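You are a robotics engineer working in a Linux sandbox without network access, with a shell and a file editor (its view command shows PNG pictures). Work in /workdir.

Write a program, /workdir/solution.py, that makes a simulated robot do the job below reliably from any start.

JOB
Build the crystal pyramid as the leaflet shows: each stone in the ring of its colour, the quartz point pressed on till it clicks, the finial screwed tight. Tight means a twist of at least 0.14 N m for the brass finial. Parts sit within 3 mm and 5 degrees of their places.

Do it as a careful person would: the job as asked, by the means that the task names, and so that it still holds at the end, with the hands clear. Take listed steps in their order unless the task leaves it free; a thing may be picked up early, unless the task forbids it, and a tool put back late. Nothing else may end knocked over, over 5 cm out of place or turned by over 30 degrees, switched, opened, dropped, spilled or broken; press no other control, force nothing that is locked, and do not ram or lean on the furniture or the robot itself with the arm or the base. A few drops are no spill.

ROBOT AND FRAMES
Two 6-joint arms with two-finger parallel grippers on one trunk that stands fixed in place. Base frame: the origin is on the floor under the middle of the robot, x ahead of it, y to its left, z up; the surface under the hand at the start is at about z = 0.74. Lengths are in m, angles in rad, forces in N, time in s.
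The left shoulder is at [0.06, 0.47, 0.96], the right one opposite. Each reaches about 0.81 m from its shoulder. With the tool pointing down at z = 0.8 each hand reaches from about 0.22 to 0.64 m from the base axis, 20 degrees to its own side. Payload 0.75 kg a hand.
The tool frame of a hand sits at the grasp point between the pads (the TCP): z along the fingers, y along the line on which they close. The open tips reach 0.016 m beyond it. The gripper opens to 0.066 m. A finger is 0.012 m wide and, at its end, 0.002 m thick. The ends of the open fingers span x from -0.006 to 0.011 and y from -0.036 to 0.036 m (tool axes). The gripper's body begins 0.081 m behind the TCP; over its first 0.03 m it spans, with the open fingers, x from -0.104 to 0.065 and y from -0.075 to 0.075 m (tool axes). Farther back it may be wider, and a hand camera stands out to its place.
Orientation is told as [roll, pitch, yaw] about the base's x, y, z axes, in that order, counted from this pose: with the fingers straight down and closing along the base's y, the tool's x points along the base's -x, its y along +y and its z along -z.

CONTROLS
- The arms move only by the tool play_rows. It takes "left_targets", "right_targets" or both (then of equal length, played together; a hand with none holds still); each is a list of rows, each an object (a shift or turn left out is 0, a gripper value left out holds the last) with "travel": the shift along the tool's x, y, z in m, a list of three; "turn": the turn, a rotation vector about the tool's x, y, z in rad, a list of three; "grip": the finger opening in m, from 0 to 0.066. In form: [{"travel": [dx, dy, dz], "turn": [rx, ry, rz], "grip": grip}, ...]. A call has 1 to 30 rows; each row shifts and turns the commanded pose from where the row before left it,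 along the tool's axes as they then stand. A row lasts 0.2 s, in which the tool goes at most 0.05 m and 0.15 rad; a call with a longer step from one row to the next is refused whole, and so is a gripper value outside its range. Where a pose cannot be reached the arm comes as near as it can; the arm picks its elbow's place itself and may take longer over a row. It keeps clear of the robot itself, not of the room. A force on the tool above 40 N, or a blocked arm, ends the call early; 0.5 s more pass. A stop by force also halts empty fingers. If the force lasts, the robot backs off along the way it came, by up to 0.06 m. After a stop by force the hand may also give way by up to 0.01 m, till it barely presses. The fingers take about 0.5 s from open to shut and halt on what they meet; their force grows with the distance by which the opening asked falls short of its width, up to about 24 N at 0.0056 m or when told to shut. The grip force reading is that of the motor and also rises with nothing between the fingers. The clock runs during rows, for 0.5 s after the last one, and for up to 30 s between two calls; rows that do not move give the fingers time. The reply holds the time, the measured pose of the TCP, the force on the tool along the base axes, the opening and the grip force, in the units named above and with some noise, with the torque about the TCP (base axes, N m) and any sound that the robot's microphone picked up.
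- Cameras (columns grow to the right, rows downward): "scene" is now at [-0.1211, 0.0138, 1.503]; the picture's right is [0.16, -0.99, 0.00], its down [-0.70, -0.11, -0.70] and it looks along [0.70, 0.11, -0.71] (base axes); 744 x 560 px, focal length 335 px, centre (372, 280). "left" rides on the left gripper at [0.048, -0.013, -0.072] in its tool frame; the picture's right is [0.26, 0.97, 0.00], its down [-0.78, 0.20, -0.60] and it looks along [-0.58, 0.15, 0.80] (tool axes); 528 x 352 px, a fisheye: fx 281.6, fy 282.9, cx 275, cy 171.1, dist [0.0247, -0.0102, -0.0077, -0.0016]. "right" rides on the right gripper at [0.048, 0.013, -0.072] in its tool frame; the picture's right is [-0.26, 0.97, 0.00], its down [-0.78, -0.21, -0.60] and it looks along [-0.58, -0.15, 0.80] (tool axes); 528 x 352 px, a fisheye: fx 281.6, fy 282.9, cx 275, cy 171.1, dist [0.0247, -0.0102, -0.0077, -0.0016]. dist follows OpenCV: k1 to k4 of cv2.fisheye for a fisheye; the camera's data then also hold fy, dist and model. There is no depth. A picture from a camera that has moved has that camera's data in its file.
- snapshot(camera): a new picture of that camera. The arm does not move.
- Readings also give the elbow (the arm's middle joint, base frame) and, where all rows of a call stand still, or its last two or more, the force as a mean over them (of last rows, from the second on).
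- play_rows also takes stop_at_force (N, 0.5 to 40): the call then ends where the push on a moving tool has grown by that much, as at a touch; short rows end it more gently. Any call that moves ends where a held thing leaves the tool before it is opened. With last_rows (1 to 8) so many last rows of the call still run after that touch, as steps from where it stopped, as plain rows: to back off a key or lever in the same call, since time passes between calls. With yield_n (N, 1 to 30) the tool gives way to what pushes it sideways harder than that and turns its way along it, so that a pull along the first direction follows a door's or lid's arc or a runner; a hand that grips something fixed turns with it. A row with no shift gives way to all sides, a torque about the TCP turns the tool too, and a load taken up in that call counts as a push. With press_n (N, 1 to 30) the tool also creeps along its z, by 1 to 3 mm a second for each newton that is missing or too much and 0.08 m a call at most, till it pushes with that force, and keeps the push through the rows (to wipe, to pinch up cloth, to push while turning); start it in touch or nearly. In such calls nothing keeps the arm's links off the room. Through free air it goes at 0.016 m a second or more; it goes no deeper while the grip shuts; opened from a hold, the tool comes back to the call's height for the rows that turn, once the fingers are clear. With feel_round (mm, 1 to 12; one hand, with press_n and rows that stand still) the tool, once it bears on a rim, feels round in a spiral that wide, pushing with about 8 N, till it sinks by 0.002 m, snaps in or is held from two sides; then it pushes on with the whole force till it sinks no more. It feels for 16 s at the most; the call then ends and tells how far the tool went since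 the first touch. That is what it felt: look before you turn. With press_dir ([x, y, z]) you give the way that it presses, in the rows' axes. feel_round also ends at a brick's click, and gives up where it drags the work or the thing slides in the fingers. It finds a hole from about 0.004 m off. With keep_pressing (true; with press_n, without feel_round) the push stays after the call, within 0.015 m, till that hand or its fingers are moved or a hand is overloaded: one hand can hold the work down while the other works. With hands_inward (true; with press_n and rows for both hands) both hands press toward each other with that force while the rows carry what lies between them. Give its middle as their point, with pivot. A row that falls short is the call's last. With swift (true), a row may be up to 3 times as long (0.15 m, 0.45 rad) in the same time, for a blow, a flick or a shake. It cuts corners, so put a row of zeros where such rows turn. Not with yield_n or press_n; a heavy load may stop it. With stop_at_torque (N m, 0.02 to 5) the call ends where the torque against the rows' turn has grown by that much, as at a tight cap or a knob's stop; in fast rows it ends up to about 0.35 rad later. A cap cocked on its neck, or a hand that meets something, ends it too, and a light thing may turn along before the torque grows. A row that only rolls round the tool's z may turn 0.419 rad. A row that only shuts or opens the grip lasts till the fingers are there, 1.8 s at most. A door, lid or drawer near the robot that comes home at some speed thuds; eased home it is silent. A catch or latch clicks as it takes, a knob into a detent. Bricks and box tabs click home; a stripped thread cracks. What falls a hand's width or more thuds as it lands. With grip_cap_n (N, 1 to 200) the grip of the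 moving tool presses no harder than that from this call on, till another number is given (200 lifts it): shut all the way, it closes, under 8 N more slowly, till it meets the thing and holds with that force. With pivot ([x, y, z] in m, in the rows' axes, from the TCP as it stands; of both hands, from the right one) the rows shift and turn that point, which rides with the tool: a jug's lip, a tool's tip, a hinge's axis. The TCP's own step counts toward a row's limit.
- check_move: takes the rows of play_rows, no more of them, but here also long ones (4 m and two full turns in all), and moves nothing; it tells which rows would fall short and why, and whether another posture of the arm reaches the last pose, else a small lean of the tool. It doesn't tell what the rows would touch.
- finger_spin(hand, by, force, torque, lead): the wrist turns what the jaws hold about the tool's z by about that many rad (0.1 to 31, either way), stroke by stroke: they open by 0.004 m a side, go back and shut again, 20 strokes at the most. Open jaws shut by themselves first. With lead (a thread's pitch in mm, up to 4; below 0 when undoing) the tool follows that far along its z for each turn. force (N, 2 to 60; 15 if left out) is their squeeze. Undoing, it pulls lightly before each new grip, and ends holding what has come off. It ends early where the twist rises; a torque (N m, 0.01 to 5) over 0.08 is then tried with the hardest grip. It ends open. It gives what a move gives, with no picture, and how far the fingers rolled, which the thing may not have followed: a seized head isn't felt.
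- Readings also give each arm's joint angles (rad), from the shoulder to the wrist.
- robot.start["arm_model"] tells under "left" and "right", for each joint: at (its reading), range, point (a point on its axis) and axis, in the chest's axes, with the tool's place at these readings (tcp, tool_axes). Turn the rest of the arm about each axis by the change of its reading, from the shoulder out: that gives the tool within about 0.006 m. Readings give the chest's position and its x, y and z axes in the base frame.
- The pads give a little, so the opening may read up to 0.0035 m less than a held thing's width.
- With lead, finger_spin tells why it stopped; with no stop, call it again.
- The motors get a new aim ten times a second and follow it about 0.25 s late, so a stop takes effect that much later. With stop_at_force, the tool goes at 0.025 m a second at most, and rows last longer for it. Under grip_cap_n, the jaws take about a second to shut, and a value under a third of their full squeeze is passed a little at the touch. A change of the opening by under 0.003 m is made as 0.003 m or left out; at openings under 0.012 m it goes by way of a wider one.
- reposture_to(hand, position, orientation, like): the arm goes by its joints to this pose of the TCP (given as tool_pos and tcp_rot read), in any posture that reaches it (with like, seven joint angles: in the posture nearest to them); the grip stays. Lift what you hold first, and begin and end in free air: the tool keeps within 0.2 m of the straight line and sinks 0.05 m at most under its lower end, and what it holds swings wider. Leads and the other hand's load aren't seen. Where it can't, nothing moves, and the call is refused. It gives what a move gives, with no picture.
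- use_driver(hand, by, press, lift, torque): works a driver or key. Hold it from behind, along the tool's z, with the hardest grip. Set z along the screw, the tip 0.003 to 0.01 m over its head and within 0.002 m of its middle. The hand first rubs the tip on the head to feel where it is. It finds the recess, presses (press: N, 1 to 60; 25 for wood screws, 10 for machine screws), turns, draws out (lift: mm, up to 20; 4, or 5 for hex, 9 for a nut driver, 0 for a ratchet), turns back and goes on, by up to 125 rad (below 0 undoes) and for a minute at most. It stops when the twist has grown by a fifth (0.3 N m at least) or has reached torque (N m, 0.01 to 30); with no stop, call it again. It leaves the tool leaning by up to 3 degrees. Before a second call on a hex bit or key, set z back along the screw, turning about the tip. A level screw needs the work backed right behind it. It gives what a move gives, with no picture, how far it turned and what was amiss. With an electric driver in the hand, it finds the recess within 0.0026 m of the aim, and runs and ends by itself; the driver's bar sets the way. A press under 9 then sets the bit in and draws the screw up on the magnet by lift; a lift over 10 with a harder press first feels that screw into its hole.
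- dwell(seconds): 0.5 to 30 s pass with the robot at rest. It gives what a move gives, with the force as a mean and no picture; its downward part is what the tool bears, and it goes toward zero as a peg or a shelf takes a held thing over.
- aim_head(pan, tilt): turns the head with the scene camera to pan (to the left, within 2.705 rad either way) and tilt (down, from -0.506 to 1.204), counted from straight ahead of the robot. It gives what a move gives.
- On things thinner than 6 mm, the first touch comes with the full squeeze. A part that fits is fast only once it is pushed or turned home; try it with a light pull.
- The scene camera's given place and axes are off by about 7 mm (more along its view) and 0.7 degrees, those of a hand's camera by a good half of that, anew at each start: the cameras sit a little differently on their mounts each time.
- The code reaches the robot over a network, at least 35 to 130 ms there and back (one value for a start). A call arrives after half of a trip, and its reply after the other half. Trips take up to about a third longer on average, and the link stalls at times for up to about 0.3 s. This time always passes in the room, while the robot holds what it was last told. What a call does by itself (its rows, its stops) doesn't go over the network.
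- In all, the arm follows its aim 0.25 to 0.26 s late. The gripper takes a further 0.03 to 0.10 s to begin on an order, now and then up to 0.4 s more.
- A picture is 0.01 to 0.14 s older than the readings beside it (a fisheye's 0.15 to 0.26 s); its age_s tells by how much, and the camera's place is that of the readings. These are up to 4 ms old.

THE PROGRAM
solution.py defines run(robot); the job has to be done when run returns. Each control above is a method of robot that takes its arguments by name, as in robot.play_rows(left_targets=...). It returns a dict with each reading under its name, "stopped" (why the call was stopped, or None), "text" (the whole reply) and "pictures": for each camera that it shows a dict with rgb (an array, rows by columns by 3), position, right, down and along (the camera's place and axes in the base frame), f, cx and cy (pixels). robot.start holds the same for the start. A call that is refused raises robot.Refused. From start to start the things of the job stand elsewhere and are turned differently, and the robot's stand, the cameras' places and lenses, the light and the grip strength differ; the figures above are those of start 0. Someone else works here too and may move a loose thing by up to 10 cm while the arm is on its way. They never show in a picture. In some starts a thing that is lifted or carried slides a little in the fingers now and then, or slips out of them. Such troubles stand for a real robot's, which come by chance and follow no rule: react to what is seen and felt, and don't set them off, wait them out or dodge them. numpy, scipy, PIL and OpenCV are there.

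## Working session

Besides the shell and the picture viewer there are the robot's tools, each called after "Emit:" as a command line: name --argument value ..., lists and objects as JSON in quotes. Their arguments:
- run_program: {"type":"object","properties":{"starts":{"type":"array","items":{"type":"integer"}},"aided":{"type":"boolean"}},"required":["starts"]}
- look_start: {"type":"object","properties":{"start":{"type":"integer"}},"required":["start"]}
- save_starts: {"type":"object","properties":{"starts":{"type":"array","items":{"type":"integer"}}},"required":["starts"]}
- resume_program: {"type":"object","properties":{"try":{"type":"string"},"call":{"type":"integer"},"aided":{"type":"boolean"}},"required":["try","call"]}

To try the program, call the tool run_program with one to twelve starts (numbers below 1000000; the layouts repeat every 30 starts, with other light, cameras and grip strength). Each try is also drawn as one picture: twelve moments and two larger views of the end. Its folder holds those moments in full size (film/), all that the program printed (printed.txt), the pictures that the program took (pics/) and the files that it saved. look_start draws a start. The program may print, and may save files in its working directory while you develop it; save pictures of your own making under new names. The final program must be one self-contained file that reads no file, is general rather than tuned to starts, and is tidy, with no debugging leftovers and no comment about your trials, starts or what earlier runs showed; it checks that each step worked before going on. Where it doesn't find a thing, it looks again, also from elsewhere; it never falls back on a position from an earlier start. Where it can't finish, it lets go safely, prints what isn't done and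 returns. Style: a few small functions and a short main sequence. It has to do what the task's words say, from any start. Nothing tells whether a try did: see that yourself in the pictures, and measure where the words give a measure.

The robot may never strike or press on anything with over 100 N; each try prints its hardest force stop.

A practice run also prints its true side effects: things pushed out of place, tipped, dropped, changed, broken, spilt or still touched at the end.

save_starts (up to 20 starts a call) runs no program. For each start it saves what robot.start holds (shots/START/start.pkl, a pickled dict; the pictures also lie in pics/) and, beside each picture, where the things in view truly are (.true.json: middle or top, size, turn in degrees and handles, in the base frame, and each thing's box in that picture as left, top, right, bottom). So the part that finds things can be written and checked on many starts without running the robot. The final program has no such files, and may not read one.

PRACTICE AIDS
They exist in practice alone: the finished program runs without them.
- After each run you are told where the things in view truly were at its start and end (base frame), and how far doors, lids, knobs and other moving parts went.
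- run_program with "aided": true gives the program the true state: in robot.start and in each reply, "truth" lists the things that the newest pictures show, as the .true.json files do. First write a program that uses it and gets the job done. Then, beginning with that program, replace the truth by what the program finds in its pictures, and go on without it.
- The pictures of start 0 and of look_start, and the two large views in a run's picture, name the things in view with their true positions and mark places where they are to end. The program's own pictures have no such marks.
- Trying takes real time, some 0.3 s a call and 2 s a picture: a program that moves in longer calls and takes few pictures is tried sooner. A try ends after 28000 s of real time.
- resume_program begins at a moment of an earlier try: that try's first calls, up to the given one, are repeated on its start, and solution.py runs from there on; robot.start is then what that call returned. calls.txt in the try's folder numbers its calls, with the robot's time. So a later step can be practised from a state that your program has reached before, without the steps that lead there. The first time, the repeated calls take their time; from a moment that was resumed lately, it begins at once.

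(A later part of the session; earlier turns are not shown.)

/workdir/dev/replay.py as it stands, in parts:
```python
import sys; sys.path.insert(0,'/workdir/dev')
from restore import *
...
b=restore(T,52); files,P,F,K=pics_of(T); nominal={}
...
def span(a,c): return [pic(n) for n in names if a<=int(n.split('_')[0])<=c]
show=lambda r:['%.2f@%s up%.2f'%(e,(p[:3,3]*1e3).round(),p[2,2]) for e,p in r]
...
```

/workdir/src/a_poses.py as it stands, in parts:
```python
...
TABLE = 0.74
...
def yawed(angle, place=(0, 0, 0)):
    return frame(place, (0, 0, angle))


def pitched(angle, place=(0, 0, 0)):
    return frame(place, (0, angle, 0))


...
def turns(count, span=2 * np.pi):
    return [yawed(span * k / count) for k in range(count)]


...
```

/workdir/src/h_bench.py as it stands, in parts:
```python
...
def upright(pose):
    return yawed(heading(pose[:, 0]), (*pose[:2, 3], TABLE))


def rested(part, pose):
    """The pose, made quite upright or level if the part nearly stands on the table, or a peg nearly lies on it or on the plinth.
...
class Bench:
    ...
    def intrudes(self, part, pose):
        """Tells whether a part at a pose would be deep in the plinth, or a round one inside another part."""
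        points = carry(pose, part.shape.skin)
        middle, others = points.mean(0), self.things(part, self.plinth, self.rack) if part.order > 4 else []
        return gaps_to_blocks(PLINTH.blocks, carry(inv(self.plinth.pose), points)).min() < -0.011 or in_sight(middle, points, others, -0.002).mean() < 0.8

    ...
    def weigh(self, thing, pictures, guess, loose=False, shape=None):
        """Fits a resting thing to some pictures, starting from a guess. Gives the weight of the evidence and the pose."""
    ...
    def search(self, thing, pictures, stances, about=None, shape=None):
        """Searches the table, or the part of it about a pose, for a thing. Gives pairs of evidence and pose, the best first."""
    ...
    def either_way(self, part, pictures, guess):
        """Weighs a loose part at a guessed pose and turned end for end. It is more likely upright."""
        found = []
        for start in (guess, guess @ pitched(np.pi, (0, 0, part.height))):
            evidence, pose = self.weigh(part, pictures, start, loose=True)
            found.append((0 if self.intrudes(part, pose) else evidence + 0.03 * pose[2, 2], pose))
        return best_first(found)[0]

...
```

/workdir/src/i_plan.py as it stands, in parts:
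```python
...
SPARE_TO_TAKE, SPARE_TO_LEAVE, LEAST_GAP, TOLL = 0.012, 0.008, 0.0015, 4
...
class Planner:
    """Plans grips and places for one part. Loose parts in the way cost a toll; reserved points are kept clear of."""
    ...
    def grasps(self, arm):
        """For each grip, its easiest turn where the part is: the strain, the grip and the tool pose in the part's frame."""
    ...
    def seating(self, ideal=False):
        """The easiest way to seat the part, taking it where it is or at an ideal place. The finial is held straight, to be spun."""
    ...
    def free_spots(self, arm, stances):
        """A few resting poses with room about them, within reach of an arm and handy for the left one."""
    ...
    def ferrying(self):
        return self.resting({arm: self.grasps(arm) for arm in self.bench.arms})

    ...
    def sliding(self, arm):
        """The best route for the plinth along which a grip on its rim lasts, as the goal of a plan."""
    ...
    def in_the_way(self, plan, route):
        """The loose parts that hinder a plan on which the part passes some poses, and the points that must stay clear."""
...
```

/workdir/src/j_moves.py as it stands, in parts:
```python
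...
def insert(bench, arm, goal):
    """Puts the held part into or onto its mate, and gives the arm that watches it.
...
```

```bash
cd /workdir; cat src/i_plan.py; cat src/c_kit.py
```

```text
# ---------------------------------------------------------------------------------------------- planning

SPARE_TO_TAKE, SPARE_TO_LEAVE, LEAST_GAP, TOLL = 0.012, 0.008, 0.0015, 4
Plan = collections.namedtuple('Plan', 'cost arm grasp goal')
NO_PLAN = Plan(np.inf, None, None, None)


class Space:
    """The obstacles about a hand with some opening; those with a finite toll can be cleared away."""

    def __init__(self, arm, clouds, opening, tolls=np.inf):
        self.arm, self.points, self.blocks, self.tolls = arm, np.concatenate(clouds), hand_blocks(opening, arm.side), tolls
        self.owners = np.repeat(np.arange(len(clouds)), [len(cloud) for cloud in clouds])

    def gaps(self, pose):
        """The gap between the hand and each obstacle, the table last, up to 0.03."""
        local, gaps = carry(inv(pose), self.points), np.full(self.owners[-1] + 2, 0.03)
        near = (np.abs(local - (-0.02, 0, -0.12)) < (0.12, 0.11, 0.17)).all(1)
        np.minimum.at(gaps, self.owners[near], gaps_to_blocks(self.blocks, local[near]))
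        gaps[-1] = min(carry(pose, HAND_EDGES)[:, 2].min() - TABLE, 0.03)
        return gaps

    def gaps_on_the_way(self, pose):
        return np.minimum(self.gaps(pose), self.gaps(raised(pose, 0.025)))

    def strain(self, pose, rise):
        """How awkward it is to come down to a pose from some height: tight, tilted or at the end of the reach."""
        if abs(pose[2, 1]) > 0.35 or pose[2, 2] > -0.5:
            return np.inf
        slack = self.arm.slack(pose)
        if min(slack, self.arm.slack(raised(pose, rise))) < 0.03:
            return np.inf
        gaps, stretch = self.gaps_on_the_way(pose), norm(pose[:3, 3] - WRIST * pose[:3, 2] - shoulder(self.arm.side))
        tight = np.where(gaps < LEAST_GAP, self.tolls, 0.006 / np.maximum(gaps, LEAST_GAP) - 0.2).sum()
        return tight + 0.2 / slack + 20 * max(stretch - 0.52, 0) + 6 * (1 + pose[2, 2])


class Planner:
    """Plans grips and places for one part. Loose parts in the way cost a toll; reserved points are kept clear of."""

    def __init__(self, bench, part, toll=np.inf, reserved=()):
        self.bench, self.part, self.toll = bench, part, toll
        self.reserved = [points[points[:, 2] < TABLE + part.height + 0.02] for points in reserved]
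        self.loose, self.obstacles = bench.loose(part), bench.obstacles(part)
        self.tolls = np.array([np.inf, *(toll if thing in self.loose else np.inf for thing in bench.things(part)), np.inf])

    def space(self, arm, spare):
        return Space(arm, self.obstacles, self.part.width + spare, self.tolls)

    def shunning(self, pose):
        """The extra strain of tool poses like those with which the part has given trouble."""
        return sum(2 * np.exp(-norm(screw(inv(old) @ pose) * (10, 10, 10, 2, 2, 2)) ** 2) for old in self.part.shunned)

    def grips(self, arm):
        """The grips in which the hand's body clears the part; it strains to hold it off its pinch point, or the tie frame aslant."""
        part, body = self.part, hand_blocks(0, arm.side)[4:]
        return [(40 * (abs((grip @ PAD)[2, 3] - part.pinch[2]) + abs(grip[2, 0]) * (part.shape is TIE)), grip) for grip in part.grips
                if gaps_to_blocks(body, carry(inv(grip), part.shape.skin)).min() > 0.004]

    def grasps(self, arm):
        """For each grip, its easiest turn where the part is: the strain, the grip and the tool pose in the part's frame."""
        part, space, found = self.part, self.space(arm, SPARE_TO_TAKE), []
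        for extra, grip in self.grips(arm):
            options = [turn @ grip for turn in turns(part.order)]
            strains = [space.strain(part.pose @ grasp, 0.04) + self.shunning(part.pose @ grasp) for grasp in options]
            found += [(min(strains) + extra, grip, options[int(np.argmin(strains))])] if min(strains) < np.inf else []
        return found

    def best(self, arm, options, goal, facing=None):
        """The easiest of the grasps with which the part can also be brought to a goal; the camera likes to face a place."""
        space, best = self.space(arm, SPARE_TO_LEAVE), NO_PLAN
        for cost, grip, grasp in cheapest_first(options):
            for turn in turns(self.part.order) if cost < best.cost else []:
                tool = goal @ turn @ grip
                total = cost + space.strain(tool, self.part.depth + 0.04) + self.shunning(tool)
                if facing is not None:
                    total += 0.4 + 4 * (facing - tool[:3, 3])[:2] @ tool[:2, 0]
                if total < best.cost:
                    best = Plan(total, arm, grasp, tool @ inv(grasp))
        return best

    def seating(self, ideal=False):
        """The easiest way to seat the part, taking it where it is or at an ideal place. The finial is held straight, to be spun."""
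        plinth, least_upright, plans = self.bench.plinth.pose, 0.999 if self.part.shape is FINIAL else 0.8, []
        for arm in self.bench.arms:
            options = [(extra, grip, grip) for extra, grip in self.grips(arm)] if ideal else self.grasps(arm)
            options = [option for option in options if -option[1][2, 2] > least_upright]
            plans.append(self.best(arm, options, plinth @ self.part.seat, plinth[:3, 3]))
        return cheapest_first(plans)[0]

    def free_spots(self, arm, stances):
        """A few resting poses with room about them, within reach of an arm and handy for the left one."""
        bench, part, places = self.bench, self.part, slab_points(0.22, 0.66, -0.4, 0.56, TABLE, 0.012)
        floor, bare = (Floor(bench.mat, bench.obstacles(part, *gone) + self.reserved) for gone in ([], self.loose))
        moved, spots, chosen = norm((places - part.pose[:3, 3])[:, :2], axis=1), [], []
        for stance in stances:
            pinches = places[:, None] + [carry(stance @ turn, part.pinch) for turn in turns(4)]
            left, own = (norm((pinches - shoulder(side))[..., :2], axis=2).min(1) for side in (1, arm.side))
            drawbacks = [left - 0.48, 8 * (left - 0.55), own - 0.55, 0.32 - left, 0.27 - places[:, 0], 0.04 - moved]
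            costs = 2 * moved + 20 * np.maximum(drawbacks, 0).sum(0)
            points = carry(stance, part.shape.skin[::len(part.shape.skin) // 60 + 1])
            room, bare_room = floor.room(places, points), bare.room(places, points)
            totals = costs + np.where(room > 0.016, 0.04 / room.clip(0.016, 0.05), self.toll + 0.04 / bare_room.clip(0.016, 0.05))
            spots += [(totals[k], frame(places[k]) @ stance) for k in np.flatnonzero((bare_room > 0.016) & (totals < np.inf))]
        for cost, spot in cheapest_first(spots)[:400]:
            if all(norm(spot[:2] - other[:2]) > 0.04 for _, other in chosen):
                chosen.append((cost, spot))
        return chosen[:6]

    def resting(self, options):
        """The easiest way to stand the part somewhere handy with one of each arm's grasps; failing that, to lay it down."""
        part, plans = self.part, [NO_PLAN]
        for stances in (turns(1 if part.order > 4 else 4, np.pi / 2), part.lying([self.bench.arms[0].bearing(part.pose[:3, 3])])):
            for arm, own in options.items():
                for cost, spot in self.free_spots(arm, stances) if own else []:
                    plan = self.best(arm, own, spot)
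                    plans.append(plan._replace(cost=plan.cost + cost))
            if cheapest_first(plans)[0].arm:
                break
        return cheapest_first(plans)[0]

    def ferrying(self):
        return self.resting({arm: self.grasps(arm) for arm in self.bench.arms})

    def routes(self):
        """Ways to slide the plinth into easy reach of the left arm, best first, as the poses passed."""
        floor, routes = Floor(self.bench.mat, self.bench.obstacles(self.part, *self.loose)), []
        start, yaw, edge = self.part.pose[:3, 3], heading(self.part.pose[:, 0]), PLINTH.marks[:96:2, :3]
        ends, loose = slab_points(0.28, 0.54, -0.05, 0.4, TABLE, 0.01), [part.skin[::5] for part in self.loose]
        reaches = norm((ends - shoulder(1))[:, :2], axis=1)
        drawbacks = 4 * np.maximum(reaches - 0.43, 0) + 5 * np.maximum(0.34 - ends[:, 0], 0)
        for end_yaw in (yaw, np.round(yaw / (np.pi / 2)) * np.pi / 2):
            rooms = floor.room(ends, carry(yawed(end_yaw), edge))
            for k, share in itertools.product(np.flatnonzero((np.abs(reaches - 0.44) < 0.05) & (rooms > 0.016)), (0.5, 0.75, 1)):
                via = start + (ends[k] - start) * (share, 1 - share, 0)
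                places = np.r_[np.linspace(start, via, 8), np.linspace(via, ends[k], 8)[1:]]
                route = [yawed(np.interp(n, (1, 8), (yaw, end_yaw)), place) for n, place in enumerate(places)]
                gaps = floor.gaps[floor.cells(np.array([carry(pose, edge) for pose in route]))].min(1)
                if gaps.min() >= min(gaps[0] - 0.001, 0.012):
                    back = inv(route[3:])[:, :2]
                    blocking = sum(np.abs(back[..., :3] @ points.T + back[..., 3:]).max(1).min() < 0.11 for points in loose)
                    cost = norm(np.diff(places, axis=0), axis=1).sum() + 0.1 * blocking + 0.1 * abs(end_yaw - yaw)
                    routes.append((cost + drawbacks[k] + 0.003 / rooms[k], route))
        return [route for _, route in cheapest_first(routes)]

    def sliding(self, arm):
        """The best route for the plinth along which a grip on its rim lasts, as the goal of a plan."""
        space = self.space(arm, SPARE_TO_LEAVE)
        for route in self.routes()[:60]:
            plans = [NO_PLAN]
            for grasp in (turn @ grip for turn in turns(4) for grip in self.part.grips):
                if all(arm.slack(pose @ grasp) > 0.15 for pose in route):
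                    cost = np.mean([space.strain(pose @ grasp, 0.04) for pose in route[::2]]) + self.shunning(route[0] @ grasp)
                    plans.append(Plan(cost, arm, grasp, route))
            if cheapest_first(plans)[0].arm:
                return cheapest_first(plans)[0]
        return NO_PLAN

    def in_the_way(self, plan, route):
        """The loose parts that hinder a plan on which the part passes some poses, and the points that must stay clear."""
        tools = [pose @ plan.grasp for pose in (self.part.pose, *route)]
        passed = np.concatenate([carry(pose, self.part.shape.skin) for pose in route])
        space, tree = Space(plan.arm, [self.bench.clutter] + [part.skin for part in self.loose], self.part.width + SPARE_TO_TAKE), KDTree(passed[:, :2])
        gaps = np.min([space.gaps_on_the_way(tool) for tool in tools], 0)[1:]
        parts = [part for part, gap in zip(self.loose, gaps) if gap < LEAST_GAP or tree.query(part.skin[:, :2])[0].min() < 0.014]
        return parts, [passed] + [carry(tool, HAND.skin) for tool in tools]
# ---------------------------------------------------------------------------------------------- the kit

STONES = ('blue', 'pink', 'purple', 'green')
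POCKETS, INNER, CORNERS = fourfold(60, 0, 26), fourfold(40, 40, 26), fourfold(72, 72, 26)
CENTRE = np.array([0, 0, 26.0])
HOLE_DEPTH, POCKET_DEPTH = 16, 9.5
RACK_SLOTS = [(0, 0, 6)] + [(0, 40 * k + 40, 6) for k in range(4)] + [(-44, 40 * k + 20, 6) for k in range(4)]


def post(length):
    return [(0, 6), (length, 6), (length, 3.5), (length + 8, 3.5), (length + 13, 1.5)]


def square_frame(places, bar_height, bar_radius, more=()):
    """Four eyes joined by bars."""
    eyes = [solid for place in places for solid in lathe('copper', [(0, 7.6), (12, 7.6)], place)]
    ends = [np.array([x, y, bar_height]) for x, y, _ in places]
    bars = [('copper', a + 7 * unit(b - a), b - 7 * unit(b - a), bar_radius, bar_radius) for a, b in zip(ends, np.roll(ends, 1, 0))]
    return Shape(eyes + bars + list(more), [circle(np.array([x, y, 12]), 4.9, 14) for x, y, _ in places])


def tube(colour, height, radius):
    wall = ring(max(0.7 * radius, 8.3), int(radius / 2))
    return Shape(lathe(colour, [(0, radius), (height, radius)]), [circle(np.array([0, 0, height]), 6.6, 16)],
                 [(colour, place + (0, 0, level)) for level in range(4, height, 8) for place in wall])


PLINTH = Shape(
    marks=[polygon(fourfold(92, 92, 26))] + [circle(place, 6.55, 16) for place in [CENTRE, *INNER, *CORNERS]]
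    + [circle(place, radius) for place in POCKETS for radius in (11.2, 15.2)],
    spots=[('walnut', place) for x, y in ((84, 84), (84, 55), (84, -55), (84, 20), (84, -20), (32, 0)) for place in fourfold(x, y, 26)]
    + [(colour, place + 13.2 * out) for colour, place in zip(STONES, POCKETS) for out in ring(1, 6)],
    slab=(-92, 92, -92, 92, 26))
RACK = Shape(marks=[polygon([(-62, -24, 18), (22, -24, 18), (22, 190, 18), (-62, 190, 18)])], slab=(-62, 22, -24, 190, 18))
FULL_RACK = Shape([solid for slot, top in zip(RACK_SLOTS, [66] + [106] * 4 + [56] * 4)
                   for solid in lathe('brass' if top == 66 else 'copper', [(18, 6), (top, 6)], slot)],
                  [RACK.marks / MM], slab=(-62, 22, -24, 190, 18))
SPINDLE = Shape(lathe('brass', [(0, 6), (60, 6)]))
DISC, COIL = tube('black', 10, 24.9), tube('copper', 24, 9.4)
QUARTZ = Shape(lathe('brass', [(0, 9.5), (12, 9.5)]) + lathe('white', [(12, 9), (33.4, 9), (46.3, 0.3)]))
TALL_POST, SHORT_POST = Shape(lathe('copper', post(100))), Shape(lathe('copper', post(50)))
RACKED = (SPINDLE, TALL_POST, SHORT_POST)
STONE = {colour: Shape(lathe(colour, [(0, 9.4), (0.8, 9.85)] + dome(21.2, 9.85))) for colour in STONES}
TIE = square_frame(CORNERS, 6, 2.7)
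PYRAMID = square_frame(INNER, 8, 2, [('copper', a, b, 3, 3) for a, b in zip(fourfold(34, 34, 8), fourfold(5, 5, 58))]
                       + lathe('copper', [(53, 9), (65, 9)]) + lathe('brass', [(65, 2.9), (76, 2.9)]))
FINIAL = Shape(lathe('brass', [(0, 7.9), (3, 10.8), (7, 13.1), (11, 13.8), (15, 13.7), (19, 12.5), (23, 9.8), (27.5, 0.5)]))
# The finial's middle, and its exact profile from there, with the collar and the point that tell which way up it is.
FINIAL_MIDDLE = np.array([0, 0, 0.013])
FINIAL_PROFILE = np.array([(-13.7, 0), (-13.7, 8), (-9.9, 8), (-9.8, 10), (-7.7, 13), (2.8, 13.9), (9.8, 10.2), (16.2, 0)]) * MM
FASTENED = (QUARTZ, FINIAL)
# What shuts each part in; for the others it is the pyramid frame.
LIDS = {SPINDLE: DISC, DISC: COIL, COIL: QUARTZ, SHORT_POST: TIE, PYRAMID: FINIAL}

PAD = frame((0.0018, 0, 0.012))
TILTS = np.radians([-90, -45, -30, -20, -10, 0, 10, 20, 30, 40, 52, 90])
PLAIN_AIMS = [pointing(0, tilt) for tilt in TILTS]
ACROSS_AIMS = [pointing(0, tilt) @ frame((0, 0, -0.003)) for tilt in (-np.pi / 2, np.pi / 2)]
SHORT_AIMS = PLAIN_AIMS + [raised(aim, rise) for aim in ACROSS_AIMS for rise in (-0.02, 0.012)]
PEG_AIMS = SHORT_AIMS + [raised(aim, 0.017) for aim in PLAIN_AIMS[2:-1]]
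LONG_AIMS = PEG_AIMS + [raised(aim, rise) for aim in ACROSS_AIMS for rise in (0.035, 0.056)]
STONE_AIMS = PLAIN_AIMS + [raised(pointing(0, tilt), rise) for tilt in np.radians([-90, -68, 68, 90]) for rise in (-0.004, -0.01)]
RIM_AIMS = [pointing(azimuth, tilt) for azimuth in (0, np.pi) for tilt in TILTS[1:-1]]
# The tie frame only stays level when it is gripped across a corner, with one finger wedged between two bars.
CORNER_AIMS = [frame(turn=(-lean, lean, 0)) @ pointing(azimuth, tilt)
               for azimuth in (-np.pi / 4, 3 * np.pi / 4) for lean in (0.07, 0.13) for tilt in (0, -0.2, 0.2)]


class Part:
    """A thing of the job: how it can be gripped, where on the plinth it belongs, and where it is.

    In millimetres: pinch is the point between the pads, width what they grip, seat the place on the plinth,
    and depth the way from where the part meets its mate to its seat. It looks the same after 1 / order of a turn.
    It is seated once it rests on its mate, and fitted once it also stands straight and is fast.
    """

    def __init__(self, name, shape, pinch=(0, 0, 0), width=0, seat=(0, 0, 0), depth=0, order=24, aims=PLAIN_AIMS):
        self.name, self.shape, self.order = name, shape, order
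        self.pinch, self.width, self.seat, self.depth = np.array(pinch) * MM, width * MM, frame(np.array(seat) * MM), depth * MM
        self.grips = [frame(self.pinch) @ aim @ inv(PAD) for aim in aims]
        self.stances = turns(1) if order > 4 else turns(48) if shape.blocks else turns(24, np.pi / 2)
        self.height = shape.skin[:, 2].max()
        self.pose, self.last_rest, self.shunned, self.missed = None, None, [], []
        self.seated, self.fitted, self.fast, self.tumbled = False, False, shape not in FASTENED, False

    @property
    def skin(self):
        return carry(self.pose, self.shape.skin)

    def trust(self, pose):
        """A factor that shrinks each time the fingers have not found the part at a pose."""
        return 0.7 ** sum(norm(carry(pose, self.shape.skin).mean(0) - place) < 0.015 for place in self.missed)

    def lying(self, azimuths):
        """The stances of a round part on its side, with its foot towards each azimuth."""
        on_side = pitched(-np.pi / 2, (self.height / 2, 0, self.shape.solids[:, 6:].max()))
        return [yawed(azimuth) @ on_side for azimuth in azimuths if self.order > 4 and self.shape is not DISC]


def kit():
    """The parts in the leaflet's order."""
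    foot, sunk = 26 - HOLE_DEPTH, np.array([0, 0, HOLE_DEPTH])
    return [Part('spindle', SPINDLE, (0, 0, 30), 12, CENTRE - sunk, HOLE_DEPTH, aims=PEG_AIMS),
            Part('disc', DISC, (0, 0, 7), 50, CENTRE, foot + 34),
            Part('coil', COIL, (0, 0, 13), 18.8, (0, 0, 36), foot + 24),
            Part('quartz point', QUARTZ, (0, 0, 18), 19, (0, 0, 61.5), 8.5),
            *(Part('tall post', TALL_POST, (0, 0, 36), 12, hole - sunk, HOLE_DEPTH, aims=LONG_AIMS) for hole in INNER),
            *(Part(colour + ' stone', STONE[colour], (0, 0, 20), 19.6, pocket - (0, 0, POCKET_DEPTH), POCKET_DEPTH, aims=STONE_AIMS)
              for colour, pocket in zip(STONES, POCKETS)),
            *(Part('short post', SHORT_POST, (0, 0, 32), 12, hole - sunk, HOLE_DEPTH, aims=SHORT_AIMS) for hole in CORNERS),
            Part('tie frame', TIE, (71, 71, 5.5), 18.8, (0, 0, foot + 50), 13, order=4, aims=CORNER_AIMS),
            Part('pyramid frame', PYRAMID, (0, 0, 61), 18, (0, 0, foot + 100), 13, order=4),
            Part('finial', FINIAL, (-1.8, 0, 13), 27.4, (0, 0, foot + 166.2), 10)]
```

```bash
cd /workdir; cat src/j_moves.py
```

```text
# ---------------------------------------------------------------------------------------------- getting about and looking

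def way_across(bench, arm, goal, opening):
    """The lowest poses that lead from over the hand to over a goal: straight, or else by a way farther from the table's end."""
    space, floor = Space(arm, bench.obstacles(arm.load), opening), TABLE + 0.06 * (norm(goal[:2, 3] - arm.pose[:2, 3]) > 0.06)
    tree, lowest = KDTree(space.points), carry(arm.hold, arm.load.shape.skin[::3]) if arm.load else PAD[None, :3, 3]

    def free(joints, least_room):
        pose = arm.pose_at(joints)
        points = carry(pose, lowest)
        return min(space.gaps(pose).min(), tree.query(points)[0].min(), points[:, 2].min() - floor) > 0.022 and arm.room(joints) > least_room

    for inward, level in itertools.product((0, 0.12), np.arange(0.78, 1.14, 0.015)):
        up, over = (raised(pose, max(level - pose[2, 3], 0)) for pose in (arm.pose, goal))
        aside = [frame((0, -inward * arm.side, 0)) @ pose for pose in (up, over) if inward]
        stops = [arm.joints_for(arm.within_reach(pose)) for pose in (up, *aside, over)]
        least_room = min(arm.room(stops[0]), arm.room(stops[-1]), 0.006) - 0.002
        if all(free(joints, least_room) for start, end in zip(stops, stops[1:]) for joints in arm.arc(start, end)):
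            return [up, *aside, over]
    raise Trouble('there is no free way')


def travel(bench, arm, goal, opening=None):
    """Goes up, across and down to a pose."""
    up, *across = way_across(bench, arm, goal, max(opening or 0, arm.opening))
    if up[2, 3] > arm.pose[2, 3]:
        arm.plumb(up)
    for pose in across:
        arm.sweep(arm.within_reach(pose), opening)
    if across[-1][2, 3] > goal[2, 3]:
        arm.plumb(raised(goal, max(arm.pose[2, 3] - goal[2, 3] - 0.004, 0)), 0.004)
        arm.plumb(goal)


def park(bench, arm):
    if norm(arm.pose[:3, 3] - arm.rest_pose()[:3, 3]) > 0.04:
        travel(bench, arm, arm.rest_pose())


def look_from(bench, arm, pose):
    park(bench, bench.other(arm))
    travel(bench, arm, pose, OPEN)
    return arm.picture()


def clear_views(bench, arm, target, heights):
    space = Space(arm, bench.obstacles(), OPEN)
    return [view for view in views_of(arm, target, heights) if min(space.gaps(view).min(), arm.room(arm.joints_for(view))) > 0.025]


def look_around(bench):
    """Pictures of the whole table from both hands and from the head."""
    pictures = []
    for arm in bench.arms:
        for x, y in ((0.3, 0.36), (0.6, 0.38), (0.58, 0.1), (0.3, 0.1)):
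            pictures += [look_from(bench, arm, view) for view in clear_views(bench, arm, np.array([x, y * arm.side, TABLE]), (1.0,))[:1]]
        park(bench, arm)
    return pictures + [bench.head_picture()]


def look_at(bench, thing, count):
    """Close pictures of a thing from several of the sides on which least hides it."""
    target, points, others = thing.skin.mean(0), thing.skin[::len(thing.skin) // 60 + 1], bench.things(thing, bench.plinth)
    for arm, height in itertools.product(bench.arms[::1 if target[1] > -0.05 else -1], (0.08, 0.12, 0.17, 0.22)):
        views = clear_views(bench, arm, target, (target[2] + height + (0.08 if thing.shape.blocks else 0),))
        if len(views) >= 3 * count:
            shares = [in_sight(carry(view, arm.lens[:3, 3]), points, others).mean() for view in views]
            views = [view for view, share in zip(views, shares) if share >= 0.85 * sorted(shares)[-2 * count]]
            return [look_from(bench, arm, view) for view in most_unlike(arm, views[:8 * count], count)]
    return []


def lookout(bench, arm, part, pose):
    """The lowest pose behind a grasp at which the open hand is clear of the part and of all else."""
    space, back = Space(arm, bench.obstacles(), OPEN), pose[:3, 2] * (0.6, 0.6, 1) / pose[2, 2]
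    rise = part.skin[:, 2].max() + 0.025 - (pose @ PAD)[2, 3]
    while rise < 0.25 and min(space.gaps(frame(rise * back) @ pose).min(), arm.room(arm.joints_for(frame(rise * back) @ pose))) < 0.015:
        rise += 0.01
    return arm.within_reach(frame(rise * back) @ pose)


# ---------------------------------------------------------------------------------------------- taking and placing

STROKE, FIRM_TWIST, FULL_TWIST = 2.1, 0.17, 0.22


def pick(bench, arm, part, grasp):
    """Looks at a part from close by, and takes hold of it."""
    planned = part.pose @ grasp
    part.shunned.append(planned)
    picture = look_from(bench, arm, lookout(bench, arm, part, planned))
    if part.seated:
        bench.spot_plinth(picture)
        bench.check_seat(part, [picture])
    else:
        bench.spot(part, [picture])
        part.last_rest = part.pose
    if part.pose is None or norm(screw(inv(planned) @ part.pose @ grasp) * (1, 1, 1, 0.06, 0.06, 0.06)) > 0.012:
        raise Trouble(f'the {part.name} has moved')
    goal = part.pose @ grasp
    arm.glide(raised(goal, arm.pose[2, 3] - goal[2, 3]), part.width + SPARE_TO_TAKE)
    arm.plumb(raised(goal, part.skin[:, 2].max() + 0.012 - (goal @ PAD)[2, 3]), 0.006)
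    for gap in (0.005, 0, 0):
        if arm.pose[2, 3] - goal[2, 3] > gap + 0.001 and arm.touch(raised(goal, gap), 12 if gap else 8):
            break
    if arm.pose[2, 3] - goal[2, 3] > 0.005:
        raise Trouble(f'the fingers do not get down to the {part.name}')
    arm.grip(0)
    if not -0.0055 < arm.opening - part.width < 0.003:
        arm.grip(max(arm.opening, part.width) + SPARE_TO_LEAVE)
        part.missed.append(part.skin.mean(0))
        raise Trouble(f'the {part.name} is not in the fingers')
    off = screw(inv(arm.pose @ PAD) @ goal @ PAD) * (1, 0, 1, 0, 1, 0)
    arm.load, arm.heard = part, ''
    arm.hold = arm.first_hold = PAD @ frame(off[:3], off[3:]) @ inv(grasp @ PAD)


def lift(bench, plan, part):
    pick(bench, plan.arm, part, plan.grasp)
    part.seated = part.fitted = False
    plan.arm.plumb(raised(plan.arm.pose, 0.02), 0.004)


def check_load(bench, arm, picture):
    """Sees how the held part sits in the fingers: as it was taken, or slid down and swivelled between them."""
    part, pads, own = arm.load, arm.pose @ PAD, picture.mount is arm.mount
    others, snug = bench.things(part) + ([] if own else [arm]), [0.001, 0.0003, 0.0015, 0.006, 0.04, 0.01] if own else [0.003] * 3 + [0.06] * 3
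    as_taken = fit([picture], part.shape, arm.pose @ arm.first_hold, snug, others, (12, 8, 6, 4, 3, 2, 2), inv(arm.first_hold) @ PAD)
    drops = (0, 0.008, -0.008, 0.018, 0.03)[:5 if part.shape in RACKED else 2]
    slides = list(itertools.product(drops, (0, 0.15, -0.15, 0.3, -0.3, 0.55, -0.55)))[:1 if as_taken[1] > 0.72 else None]
    starts = [pads @ pitched(swivel) @ inv(pads) @ raised(part.pose, -drop) for drop, swivel in slides]
    best = challenge(as_taken, 6, [picture], part.shape, starts, np.hypot(snug, [0.004, 0, 0.006, 0, 0.12, 0]), others, pads)
    if best[1] > 0.4:
        part.pose, arm.hold = best[0], inv(arm.pose) @ best[0]
        arm.first_hold = arm.first_hold if best is as_taken else arm.hold


def let_go(bench, arm):
    """Opens the fingers and withdraws to where the camera sees the part."""
    part, arm.load = arm.load, None
    arm.grip(arm.opening + 0.0014 + SPARE_TO_LEAVE)
    view = lookout(bench, arm, part, arm.pose)
    arm.plumb(raised(arm.pose, view[2, 3] - arm.pose[2, 3]), 0.01)
    arm.glide(view, OPEN)


def set_down(bench, arm, goal):
    """Rests the held part on the table."""
    part = arm.load
    travel(bench, arm, raised(goal, 0.025) @ inv(arm.hold))
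    check_load(bench, arm, arm.picture())
    arm.plumb(raised(goal, 0.008) @ inv(arm.hold), 0.005)
    arm.touch(raised(goal, -0.004) @ inv(arm.hold), 6)
    part.pose = part.last_rest = frame((part.pose - goal)[:3, 3] * (1, 1, 0)) @ goal
    let_go(bench, arm)
    bench.spot(part, [arm.picture()])


def clear_way(planner, plan, route):
    parts, reserved = planner.in_the_way(plan, route)
    for part in parts:
        ferry(planner.bench, part, reserved)


def ferry(bench, part, reserved=()):
    """Moves a part to a handier place on the table; unless it is making way itself, others make way for it."""
    planner = Planner(bench, part, np.inf if reserved else TOLL, reserved)
    plan = planner.ferrying()
    if plan is NO_PLAN:
        raise Trouble(f'the {part.name} cannot be reached')
    if not reserved:
        clear_way(planner, plan, [plan.goal])
    lift(bench, plan, part)
    set_down(bench, plan.arm, plan.goal)


def put_aside(bench, arm):
    """Frees a hand of what it holds."""
    if arm.load and (arm.load is bench.plinth or arm.load.seated):
        let_go(bench, arm)
    elif arm.load:
        park(bench, bench.other(arm))
        plan = Planner(bench, arm.load).resting({arm: [(0, inv(arm.hold), inv(arm.hold))]})
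        set_down(bench, arm, arm.load.last_rest if plan is NO_PLAN else plan.goal)


def post_watcher(bench, arm):
    """Brings the other hand's camera to where it sees the plinth and this hand's load, and gives that arm."""
    watcher, holder = bench.other(arm), KDTree(carry(arm.pose, HAND.skin)[:, :2])
    for view in clear_views(bench, watcher, carry(bench.plinth.pose, np.array([0, 0, 0.05])), (0.92, 0.96)):
        if holder.query(carry(view, HAND.skin)[:, :2])[0].min() > 0.07:
            travel(bench, watcher, view, OPEN)
            return watcher
    raise Trouble('there is no place to watch from')


def aim(bench, arm, watcher, place):
    """Looks at the held part and its mate, and gives the tool pose at which the part is home."""
    part, picture = arm.load, watcher.picture()
    plinth = bench.spot_plinth(picture)
    check_load(bench, arm, picture)
    goal = plinth @ place
    if part.shape is FINIAL:
        goal[:3, 3] = bench.finial_seat(plinth, [picture])[:3, 3]
    home = goal @ inv(arm.hold)
    if norm(goal[:2, 3] - part.pose[:2, 3]) > 0.025 or arm.slack(home) < 0.03:
        raise Trouble(f'the place of the {part.name} is out of reach')
    if Space(arm, bench.obstacles(part), part.width).gaps(home).min() < 0:
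        raise Trouble(f'the {part.name} sits askew in the fingers')
    return home


def lower(arm, home):
    """Lowers the held part till it rests; a rub on the way is not taken for the bottom. A stone would wedge if it were pressed."""
    depth, is_stone = arm.load.depth, arm.load.shape in STONE.values()
    if not arm.touch(raised(home, depth + 0.002)):
        arm.touch(raised(home, 0.001 if is_stone else -0.005))
    height = arm.pose[2, 3] - home[2, 3]
    if 0.003 < height < depth - 0.003 and arm.load.shape is not FINIAL and not is_stone:
        arm.touch(raised(arm.pose, -height - 0.005), 12)


def has_entered(bench, arm, watcher, seat):
    """Tells whether all of the held part is well into its mate, and has not slid off beside it."""
    part = arm.load
    if watcher is not arm or part.shape in RACKED:
        check_load(bench, arm, watcher.picture())
    deep = (part.skin - carry(seat, part.shape.skin))[:, 2].max() < (0.0085 if part.shape is FINIAL else min(0.6 * part.depth, 0.009))
    return deep and norm((part.pose - seat)[:2, 3]) < (0.003 if part.shape in STONE.values() else 0.006)


def check_landing(bench, arm):
    """Sees how a round part sits in the fingers while it stands on the rim of its mate, which tells its distance too."""
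    part, picture = arm.load, arm.picture()
    drop = (bench.spot_plinth(picture) @ part.seat)[2, 3] + part.depth - part.pose[2, 3]
    if abs(drop) < 0.003:
        spread = [0.0015, 0.0015, 0.0002, 0.02, 0.02, 0.01]
        pose, quality, _ = fit([picture], part.shape, raised(part.pose, drop), spread, bench.things(part), (12, 8, 6, 4, 3, 2, 2))
        if quality > 0.4:
            arm.hold = arm.first_hold = inv(arm.pose) @ pose


def insert(bench, arm, goal):
    """Puts the held part into or onto its mate, and gives the arm that watches it.

    After some misses it feels for the hole; a stone would tip over from that, and is aimed a little nearer or farther instead.
    """
    part, place = arm.load, inv(bench.plinth.pose) @ goal
    part.shunned.append(goal @ inv(arm.hold))
    if part.shape is FINIAL:
        place = place @ yawed(STROKE - arm.side * arm.joints_for(goal @ inv(arm.hold))[5])
    hover, is_stone = part.depth + (0.04 if part.seat[2, 3] < 0.02 else 0.028), part.shape in STONE.values()
    travel(bench, arm, raised(bench.plinth.pose @ place, hover) @ inv(arm.hold))
    watcher = post_watcher(bench, arm) if part.shape is TIE else arm
    for misses, nudge in enumerate((0, 0, 0.0012, 0.0012, -0.0012, 0.002)):
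        for gap in (0.013, 0.006):
            home = aim(bench, arm, watcher, place)
            home[:2, 3] += is_stone * nudge * unit(home[:2, 0])
            arm.plumb(raised(home, part.depth + gap), 0.004)
        seat = home @ arm.hold
        lower(arm, home)
        part.seated = has_entered(bench, arm, watcher, seat)
        if misses >= 2 and not (part.seated or is_stone or part.shape is TIE):
            arm.feel()
            part.seated = has_entered(bench, arm, watcher, seat)
        if part.seated:
            return watcher
        if part.order > 4:
            check_landing(bench, arm)
        arm.plumb(raised(arm.pose, seat[2, 3] + hover - part.pose[2, 3]), 0.005)
    raise Trouble(f'the {part.name} does not go home')


def click_home(arm):
    """Presses the quartz point down, and tells whether it clicked."""
    for force, wobble in ((26, 0), (30, 0.004), (32, 0.007)):
        if 'snap' not in arm.heard:
            arm.push(force, wobble)
    arm.grip(arm.load.width + SPARE_TO_LEAVE)
    return 'snap' in arm.heard


def wring(arm):
    """Twists on in small steps till the torque reads well above what is asked for. Tells whether it got firm."""
    torques = [0, 0, 0]
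    while np.mean(torques[-3:]) < FULL_TWIST and len(torques) < 20:
        arm.roll(arm.side * arm.sent[5] - 0.04)
        torques.append(arm.reply[arm.name + '_torque'][2])
    return np.mean(torques[-3:]) > FIRM_TWIST


def screw_tight(bench, arm):
    """Screws the finial on stroke by stroke, and tells whether it came down on the frame and withstood a firm twist."""
    part, gap, snug = arm.load, 0.005, False
    for _ in range(20):
        resisted = wring(arm) if snug else 'torque' in (arm.roll(-STROKE, stop_at_torque=FIRM_TWIST) or '')
        arm.grip(part.width + SPARE_TO_TAKE)
        picture = arm.picture()
        seat = bench.finial_seat(bench.spot_plinth(picture), [picture])
        pose = bench.near_seat(part, raised(seat, gap), [picture], 0.0001)
        if pose is None:
            return False
        gap = pose[2, 3] - seat[2, 3]
        if snug and resisted:
            return True
        snug = resisted and gap < 0.002
        arm.plumb(raised(arm.pose, 0.008), 0.004)
        arm.roll(STROKE)
        arm.plumb(pointing(heading(-arm.pose[:, 0]), 0, pose[:3, 3] + (0, 0, part.pinch[2] + PAD[2, 3])), 0.003)
        arm.grip(0)
    return False
```

```bash
cd /workdir; cat > /tmp/t202.py <<'E'
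import sys; sys.path.insert(0,'/workdir/dev')
from replay import *
disc=b.parts[1]; wide=span(77,104); close=span(108,112)
disc.last_rest,disc.pose=disc.pose,None
g=b.search(disc,wide+close,disc.stances); print(show(g))
guess=g[0][1]; disc.pose=guess
for ps in (span(117,119),):
    print([p.name for p in ps])
    r=[b.weigh(disc,ps,s,loose=True) for s in (guess,guess@pitched(np.pi,(0,0,disc.height)))]; print(len(ps),show(r),[b.intrudes(disc,p) for _,p in r])
    e,p=b.either_way(disc,ps,guess); print(show([(e,p)]), show([(e,rested(disc,p))]))
    for pp in (rested(disc,p),upright(guess)):
        disc.pose=pp
        pl=Planner(b,disc,TOLL).ferrying(); print('ferry',pl.cost,pl.arm and pl.arm.side, 'seat',Planner(b,disc).seating().cost)
E
python3 /tmp/t202.py 2>&1 | tail -20; cat runs/023_start202/printed.txt | head -30
```

```text
(52, 'fit_part', 'spindle')
['0.53@[310. 174. 741.] up1.00', '0.27@[ 470. -492.  741.] up1.00', '0.19@[753. 485. 741.] up1.00', '0.11@[ 355. -505.  742.] up1.00']
['117_left', '119_left']
2 ['0.66@[311. 174. 740.] up1.00', '0.67@[311. 174. 750.] up-1.00'] [np.False_, np.False_]
['0.69@[311. 174. 740.] up1.00'] ['0.69@[311. 174. 740.] up1.00']
ferry 1.807863368888145 1 seat 3.578000484889528
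ferry 1.8032397673747576 1 seat 3.580786564786068
Trouble: the disc is not where it was.
Trouble: the disc cannot be reached.
Trouble: the disc cannot be reached.
Trouble: the disc cannot be reached.
Trouble: the disc cannot be reached.
Trouble: the disc cannot be reached.
Trouble: the disc cannot be reached.
Trouble: the disc cannot be reached.
Trouble: the disc cannot be reached.
Trouble: the disc cannot be reached.
Not done: spindle, disc, coil, quartz point, tall post, tall post, tall post, tall post, blue stone, pink stone, purple stone, green stone, short post, short post, short post, short post, tie frame, pyramid frame, finial.
```

```bash
cd /workdir; cat > /tmp/t202.py <<'E'
import sys; sys.path.insert(0,'/workdir/dev')
from replay import *
disc=b.parts[1]; wide=span(77,104); close=span(108,112)
for p in [b.plinth,b.rack]+b.parts: print(p.name,(p.pose[:3,3]*1e3).round(), end='; ')
print()
old=disc.pose
for pose in (old, yawed(0,(0.311,0.174,TABLE))):
    disc.pose=pose
    planner=Planner(b,b.plinth,TOLL); plan=planner.sliding(b.arms[0]); route=plan.goal
    print('route',plan.cost,(route[0][:2,3]*1e3).round(),(route[7][:2,3]*1e3).round(),(route[-1][:2,3]*1e3).round())
    parts,res=planner.in_the_way(plan,route[3:]); print([p.name for p in parts])
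    for p in parts:
        pl=Planner(b,p,np.inf,res); f=pl.ferrying()
        print(p.name,f.cost,[len(pl.grasps(a)) for a in b.arms],[len(pl.free_spots(a,turns(1))) for a in b.arms], None if f.arm is None else (f.goal[:2,3]*1e3).round())
E
python3 /tmp/t202.py 2>&1 | tail -20; ls runs/023_start202/pics/*.png | sed 's/.*\///; s/.png//' | tr '\n' ' ' | cut -c1-1500; grep -n "ferry\|Trouble\|pick" runs/024_start202/notes.txt | head -30 | cut -c1-200
```

```text
(52, 'fit_part', 'spindle')
plinth [387.  14. 740.]; rack [482. 209. 740.]; spindle [482. 209. 746.]; disc [218. 150. 740.]; coil [362. 216. 740.]; quartz point [252.  57. 740.]; tall post [482. 249. 746.]; tall post [482. 289. 746.]; tall post [482. 329. 746.]; tall post [482. 369. 746.]; blue stone [540. 136. 740.]; pink stone [547.  66. 740.]; purple stone [259. 278. 740.]; green stone [541. 205. 740.]; short post [438. 229. 746.]; short post [438. 269. 746.]; short post [438. 309. 746.]; short post [438. 349. 746.]; tie frame [ 524. -202.  740.]; pyramid frame [ 264. -174.  740.]; finial [ 321. -345.  740.]; 
route 0.3633994209838934 [387.  14.] [362.  41.] [338.  67.]
['disc', 'quartz point']
disc 2.452827676214491 [9, 0] [6, 6] [339. 311.]
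quartz point 2.2496105625720157 [9, 9] [6, 6] [339. 287.]
route 0.45968471287840323 [387.  14.] [362.  41.] [338.  67.]
['disc', 'quartz point']
disc 2.0928256766696745 [10, 1] [6, 6] [339. 311.]
quartz point 2.2496105625720157 [9, 9] [6, 6] [339. 287.]
000_left 000_right 000_scene 004_scene 007_right 009_right 012_right 014_right 017_right 019_right 022_right 027_left 029_left 032_left 034_left 037_left 039_left 042_left 045_left 047_left 050_left 052_left 057_right 060_right 062_right 065_right 067_scene 073_left 077_left 079_left 081_left 084_left 088_right 090_right 092_right 095_right 097_scene 099_left 101_left 104_left 108_left 110_left 112_left 117_left 119_left 123_left 125_left 127_left 129_left 133_right 135_right 137_right 140_right 142_scene 144_left 146_left 148_left 152_left 154_left 156_left 158_left 162_right 164_right 166_right 168_right 171_scene 173_left 175_left 177_left 181_left 183_left 185_left 187_left 191_right 193_right 195_right 197_right 199_scene 201_left 203_left 205_left 209_left 211_left 213_left 215_left 218_right 221_right 223_right 225_right 227_scene 229_left 231_left 233_left 237_left 239_left 241_left 243_left 246_right 248_right 251_right 253_right 255_scene 257_left 259_left 261_left 265_left 267_left 269_left 271_left 274_right 276_right 278_right 281_right 283_scene 285_left 287_left 289_left 292_left 295_left 297_left 299_left 302_right 304_right 306_right 308_right 310_scene 312_left 314_left 316_left 319_left 321_left 324_left 326_left 329_right 331_right 333_right 335_right 337_scene 339_left 341_left 343_left 
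23:  52   117   ferry disc 
25:  52   117    pick left disc [ 0  0 19] [218 150 740]
35:  74   183   ferry quartz point 
37:  74   183    pick left quartz point [ 0  0 30] [252  57 740]
47:  97   219   pick left plinth [-2 82 36] [387  14 740]
59: 134   293   pick left plinth [ 2 82 36] [387  14 740]
```

```bash
cd /workdir; ls runs/023_start202 | head -20; sed -n '1,6p;115,124p' runs/023_start202/calls.txt | cut -c1-400; cat runs/023_start202/pics/117_left.json | cut -c1-700; ls runs/023_start202/pics | grep -v "png\|json" | head
```

```text
calls.txt
film
film.png
pics
printed.txt
solution.py
1 1.4 s reposture_to
2 3.3 s reposture_to
3 4.5 s aim_head
4 4.6 s snapshot
5 12.4 s play_rows
6 12.5 s snapshot
115 315.4 s play_rows
116 315.5 s snapshot
117 321.2 s play_rows
118 321.3 s snapshot
119 326.0 s play_rows
120 326.1 s snapshot
121 329.4 s play_rows
122 329.5 s snapshot
123 346.6 s play_rows
124 348.0 s play_rows
{"position": [0.2753, 0.3053, 0.8649], "right": [0.956, 0.2802, -0.0869], "down": [0.1989, -0.4013, 0.8941], "along": [0.2157, -0.872, -0.4394], "f": 281.6, "cx": 275.0, "cy": 171.1, "fy": 282.9, "dist": [0.0247, -0.0102, -0.0077, -0.0016], "model": "fisheye", "age_s": 0.247}
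```

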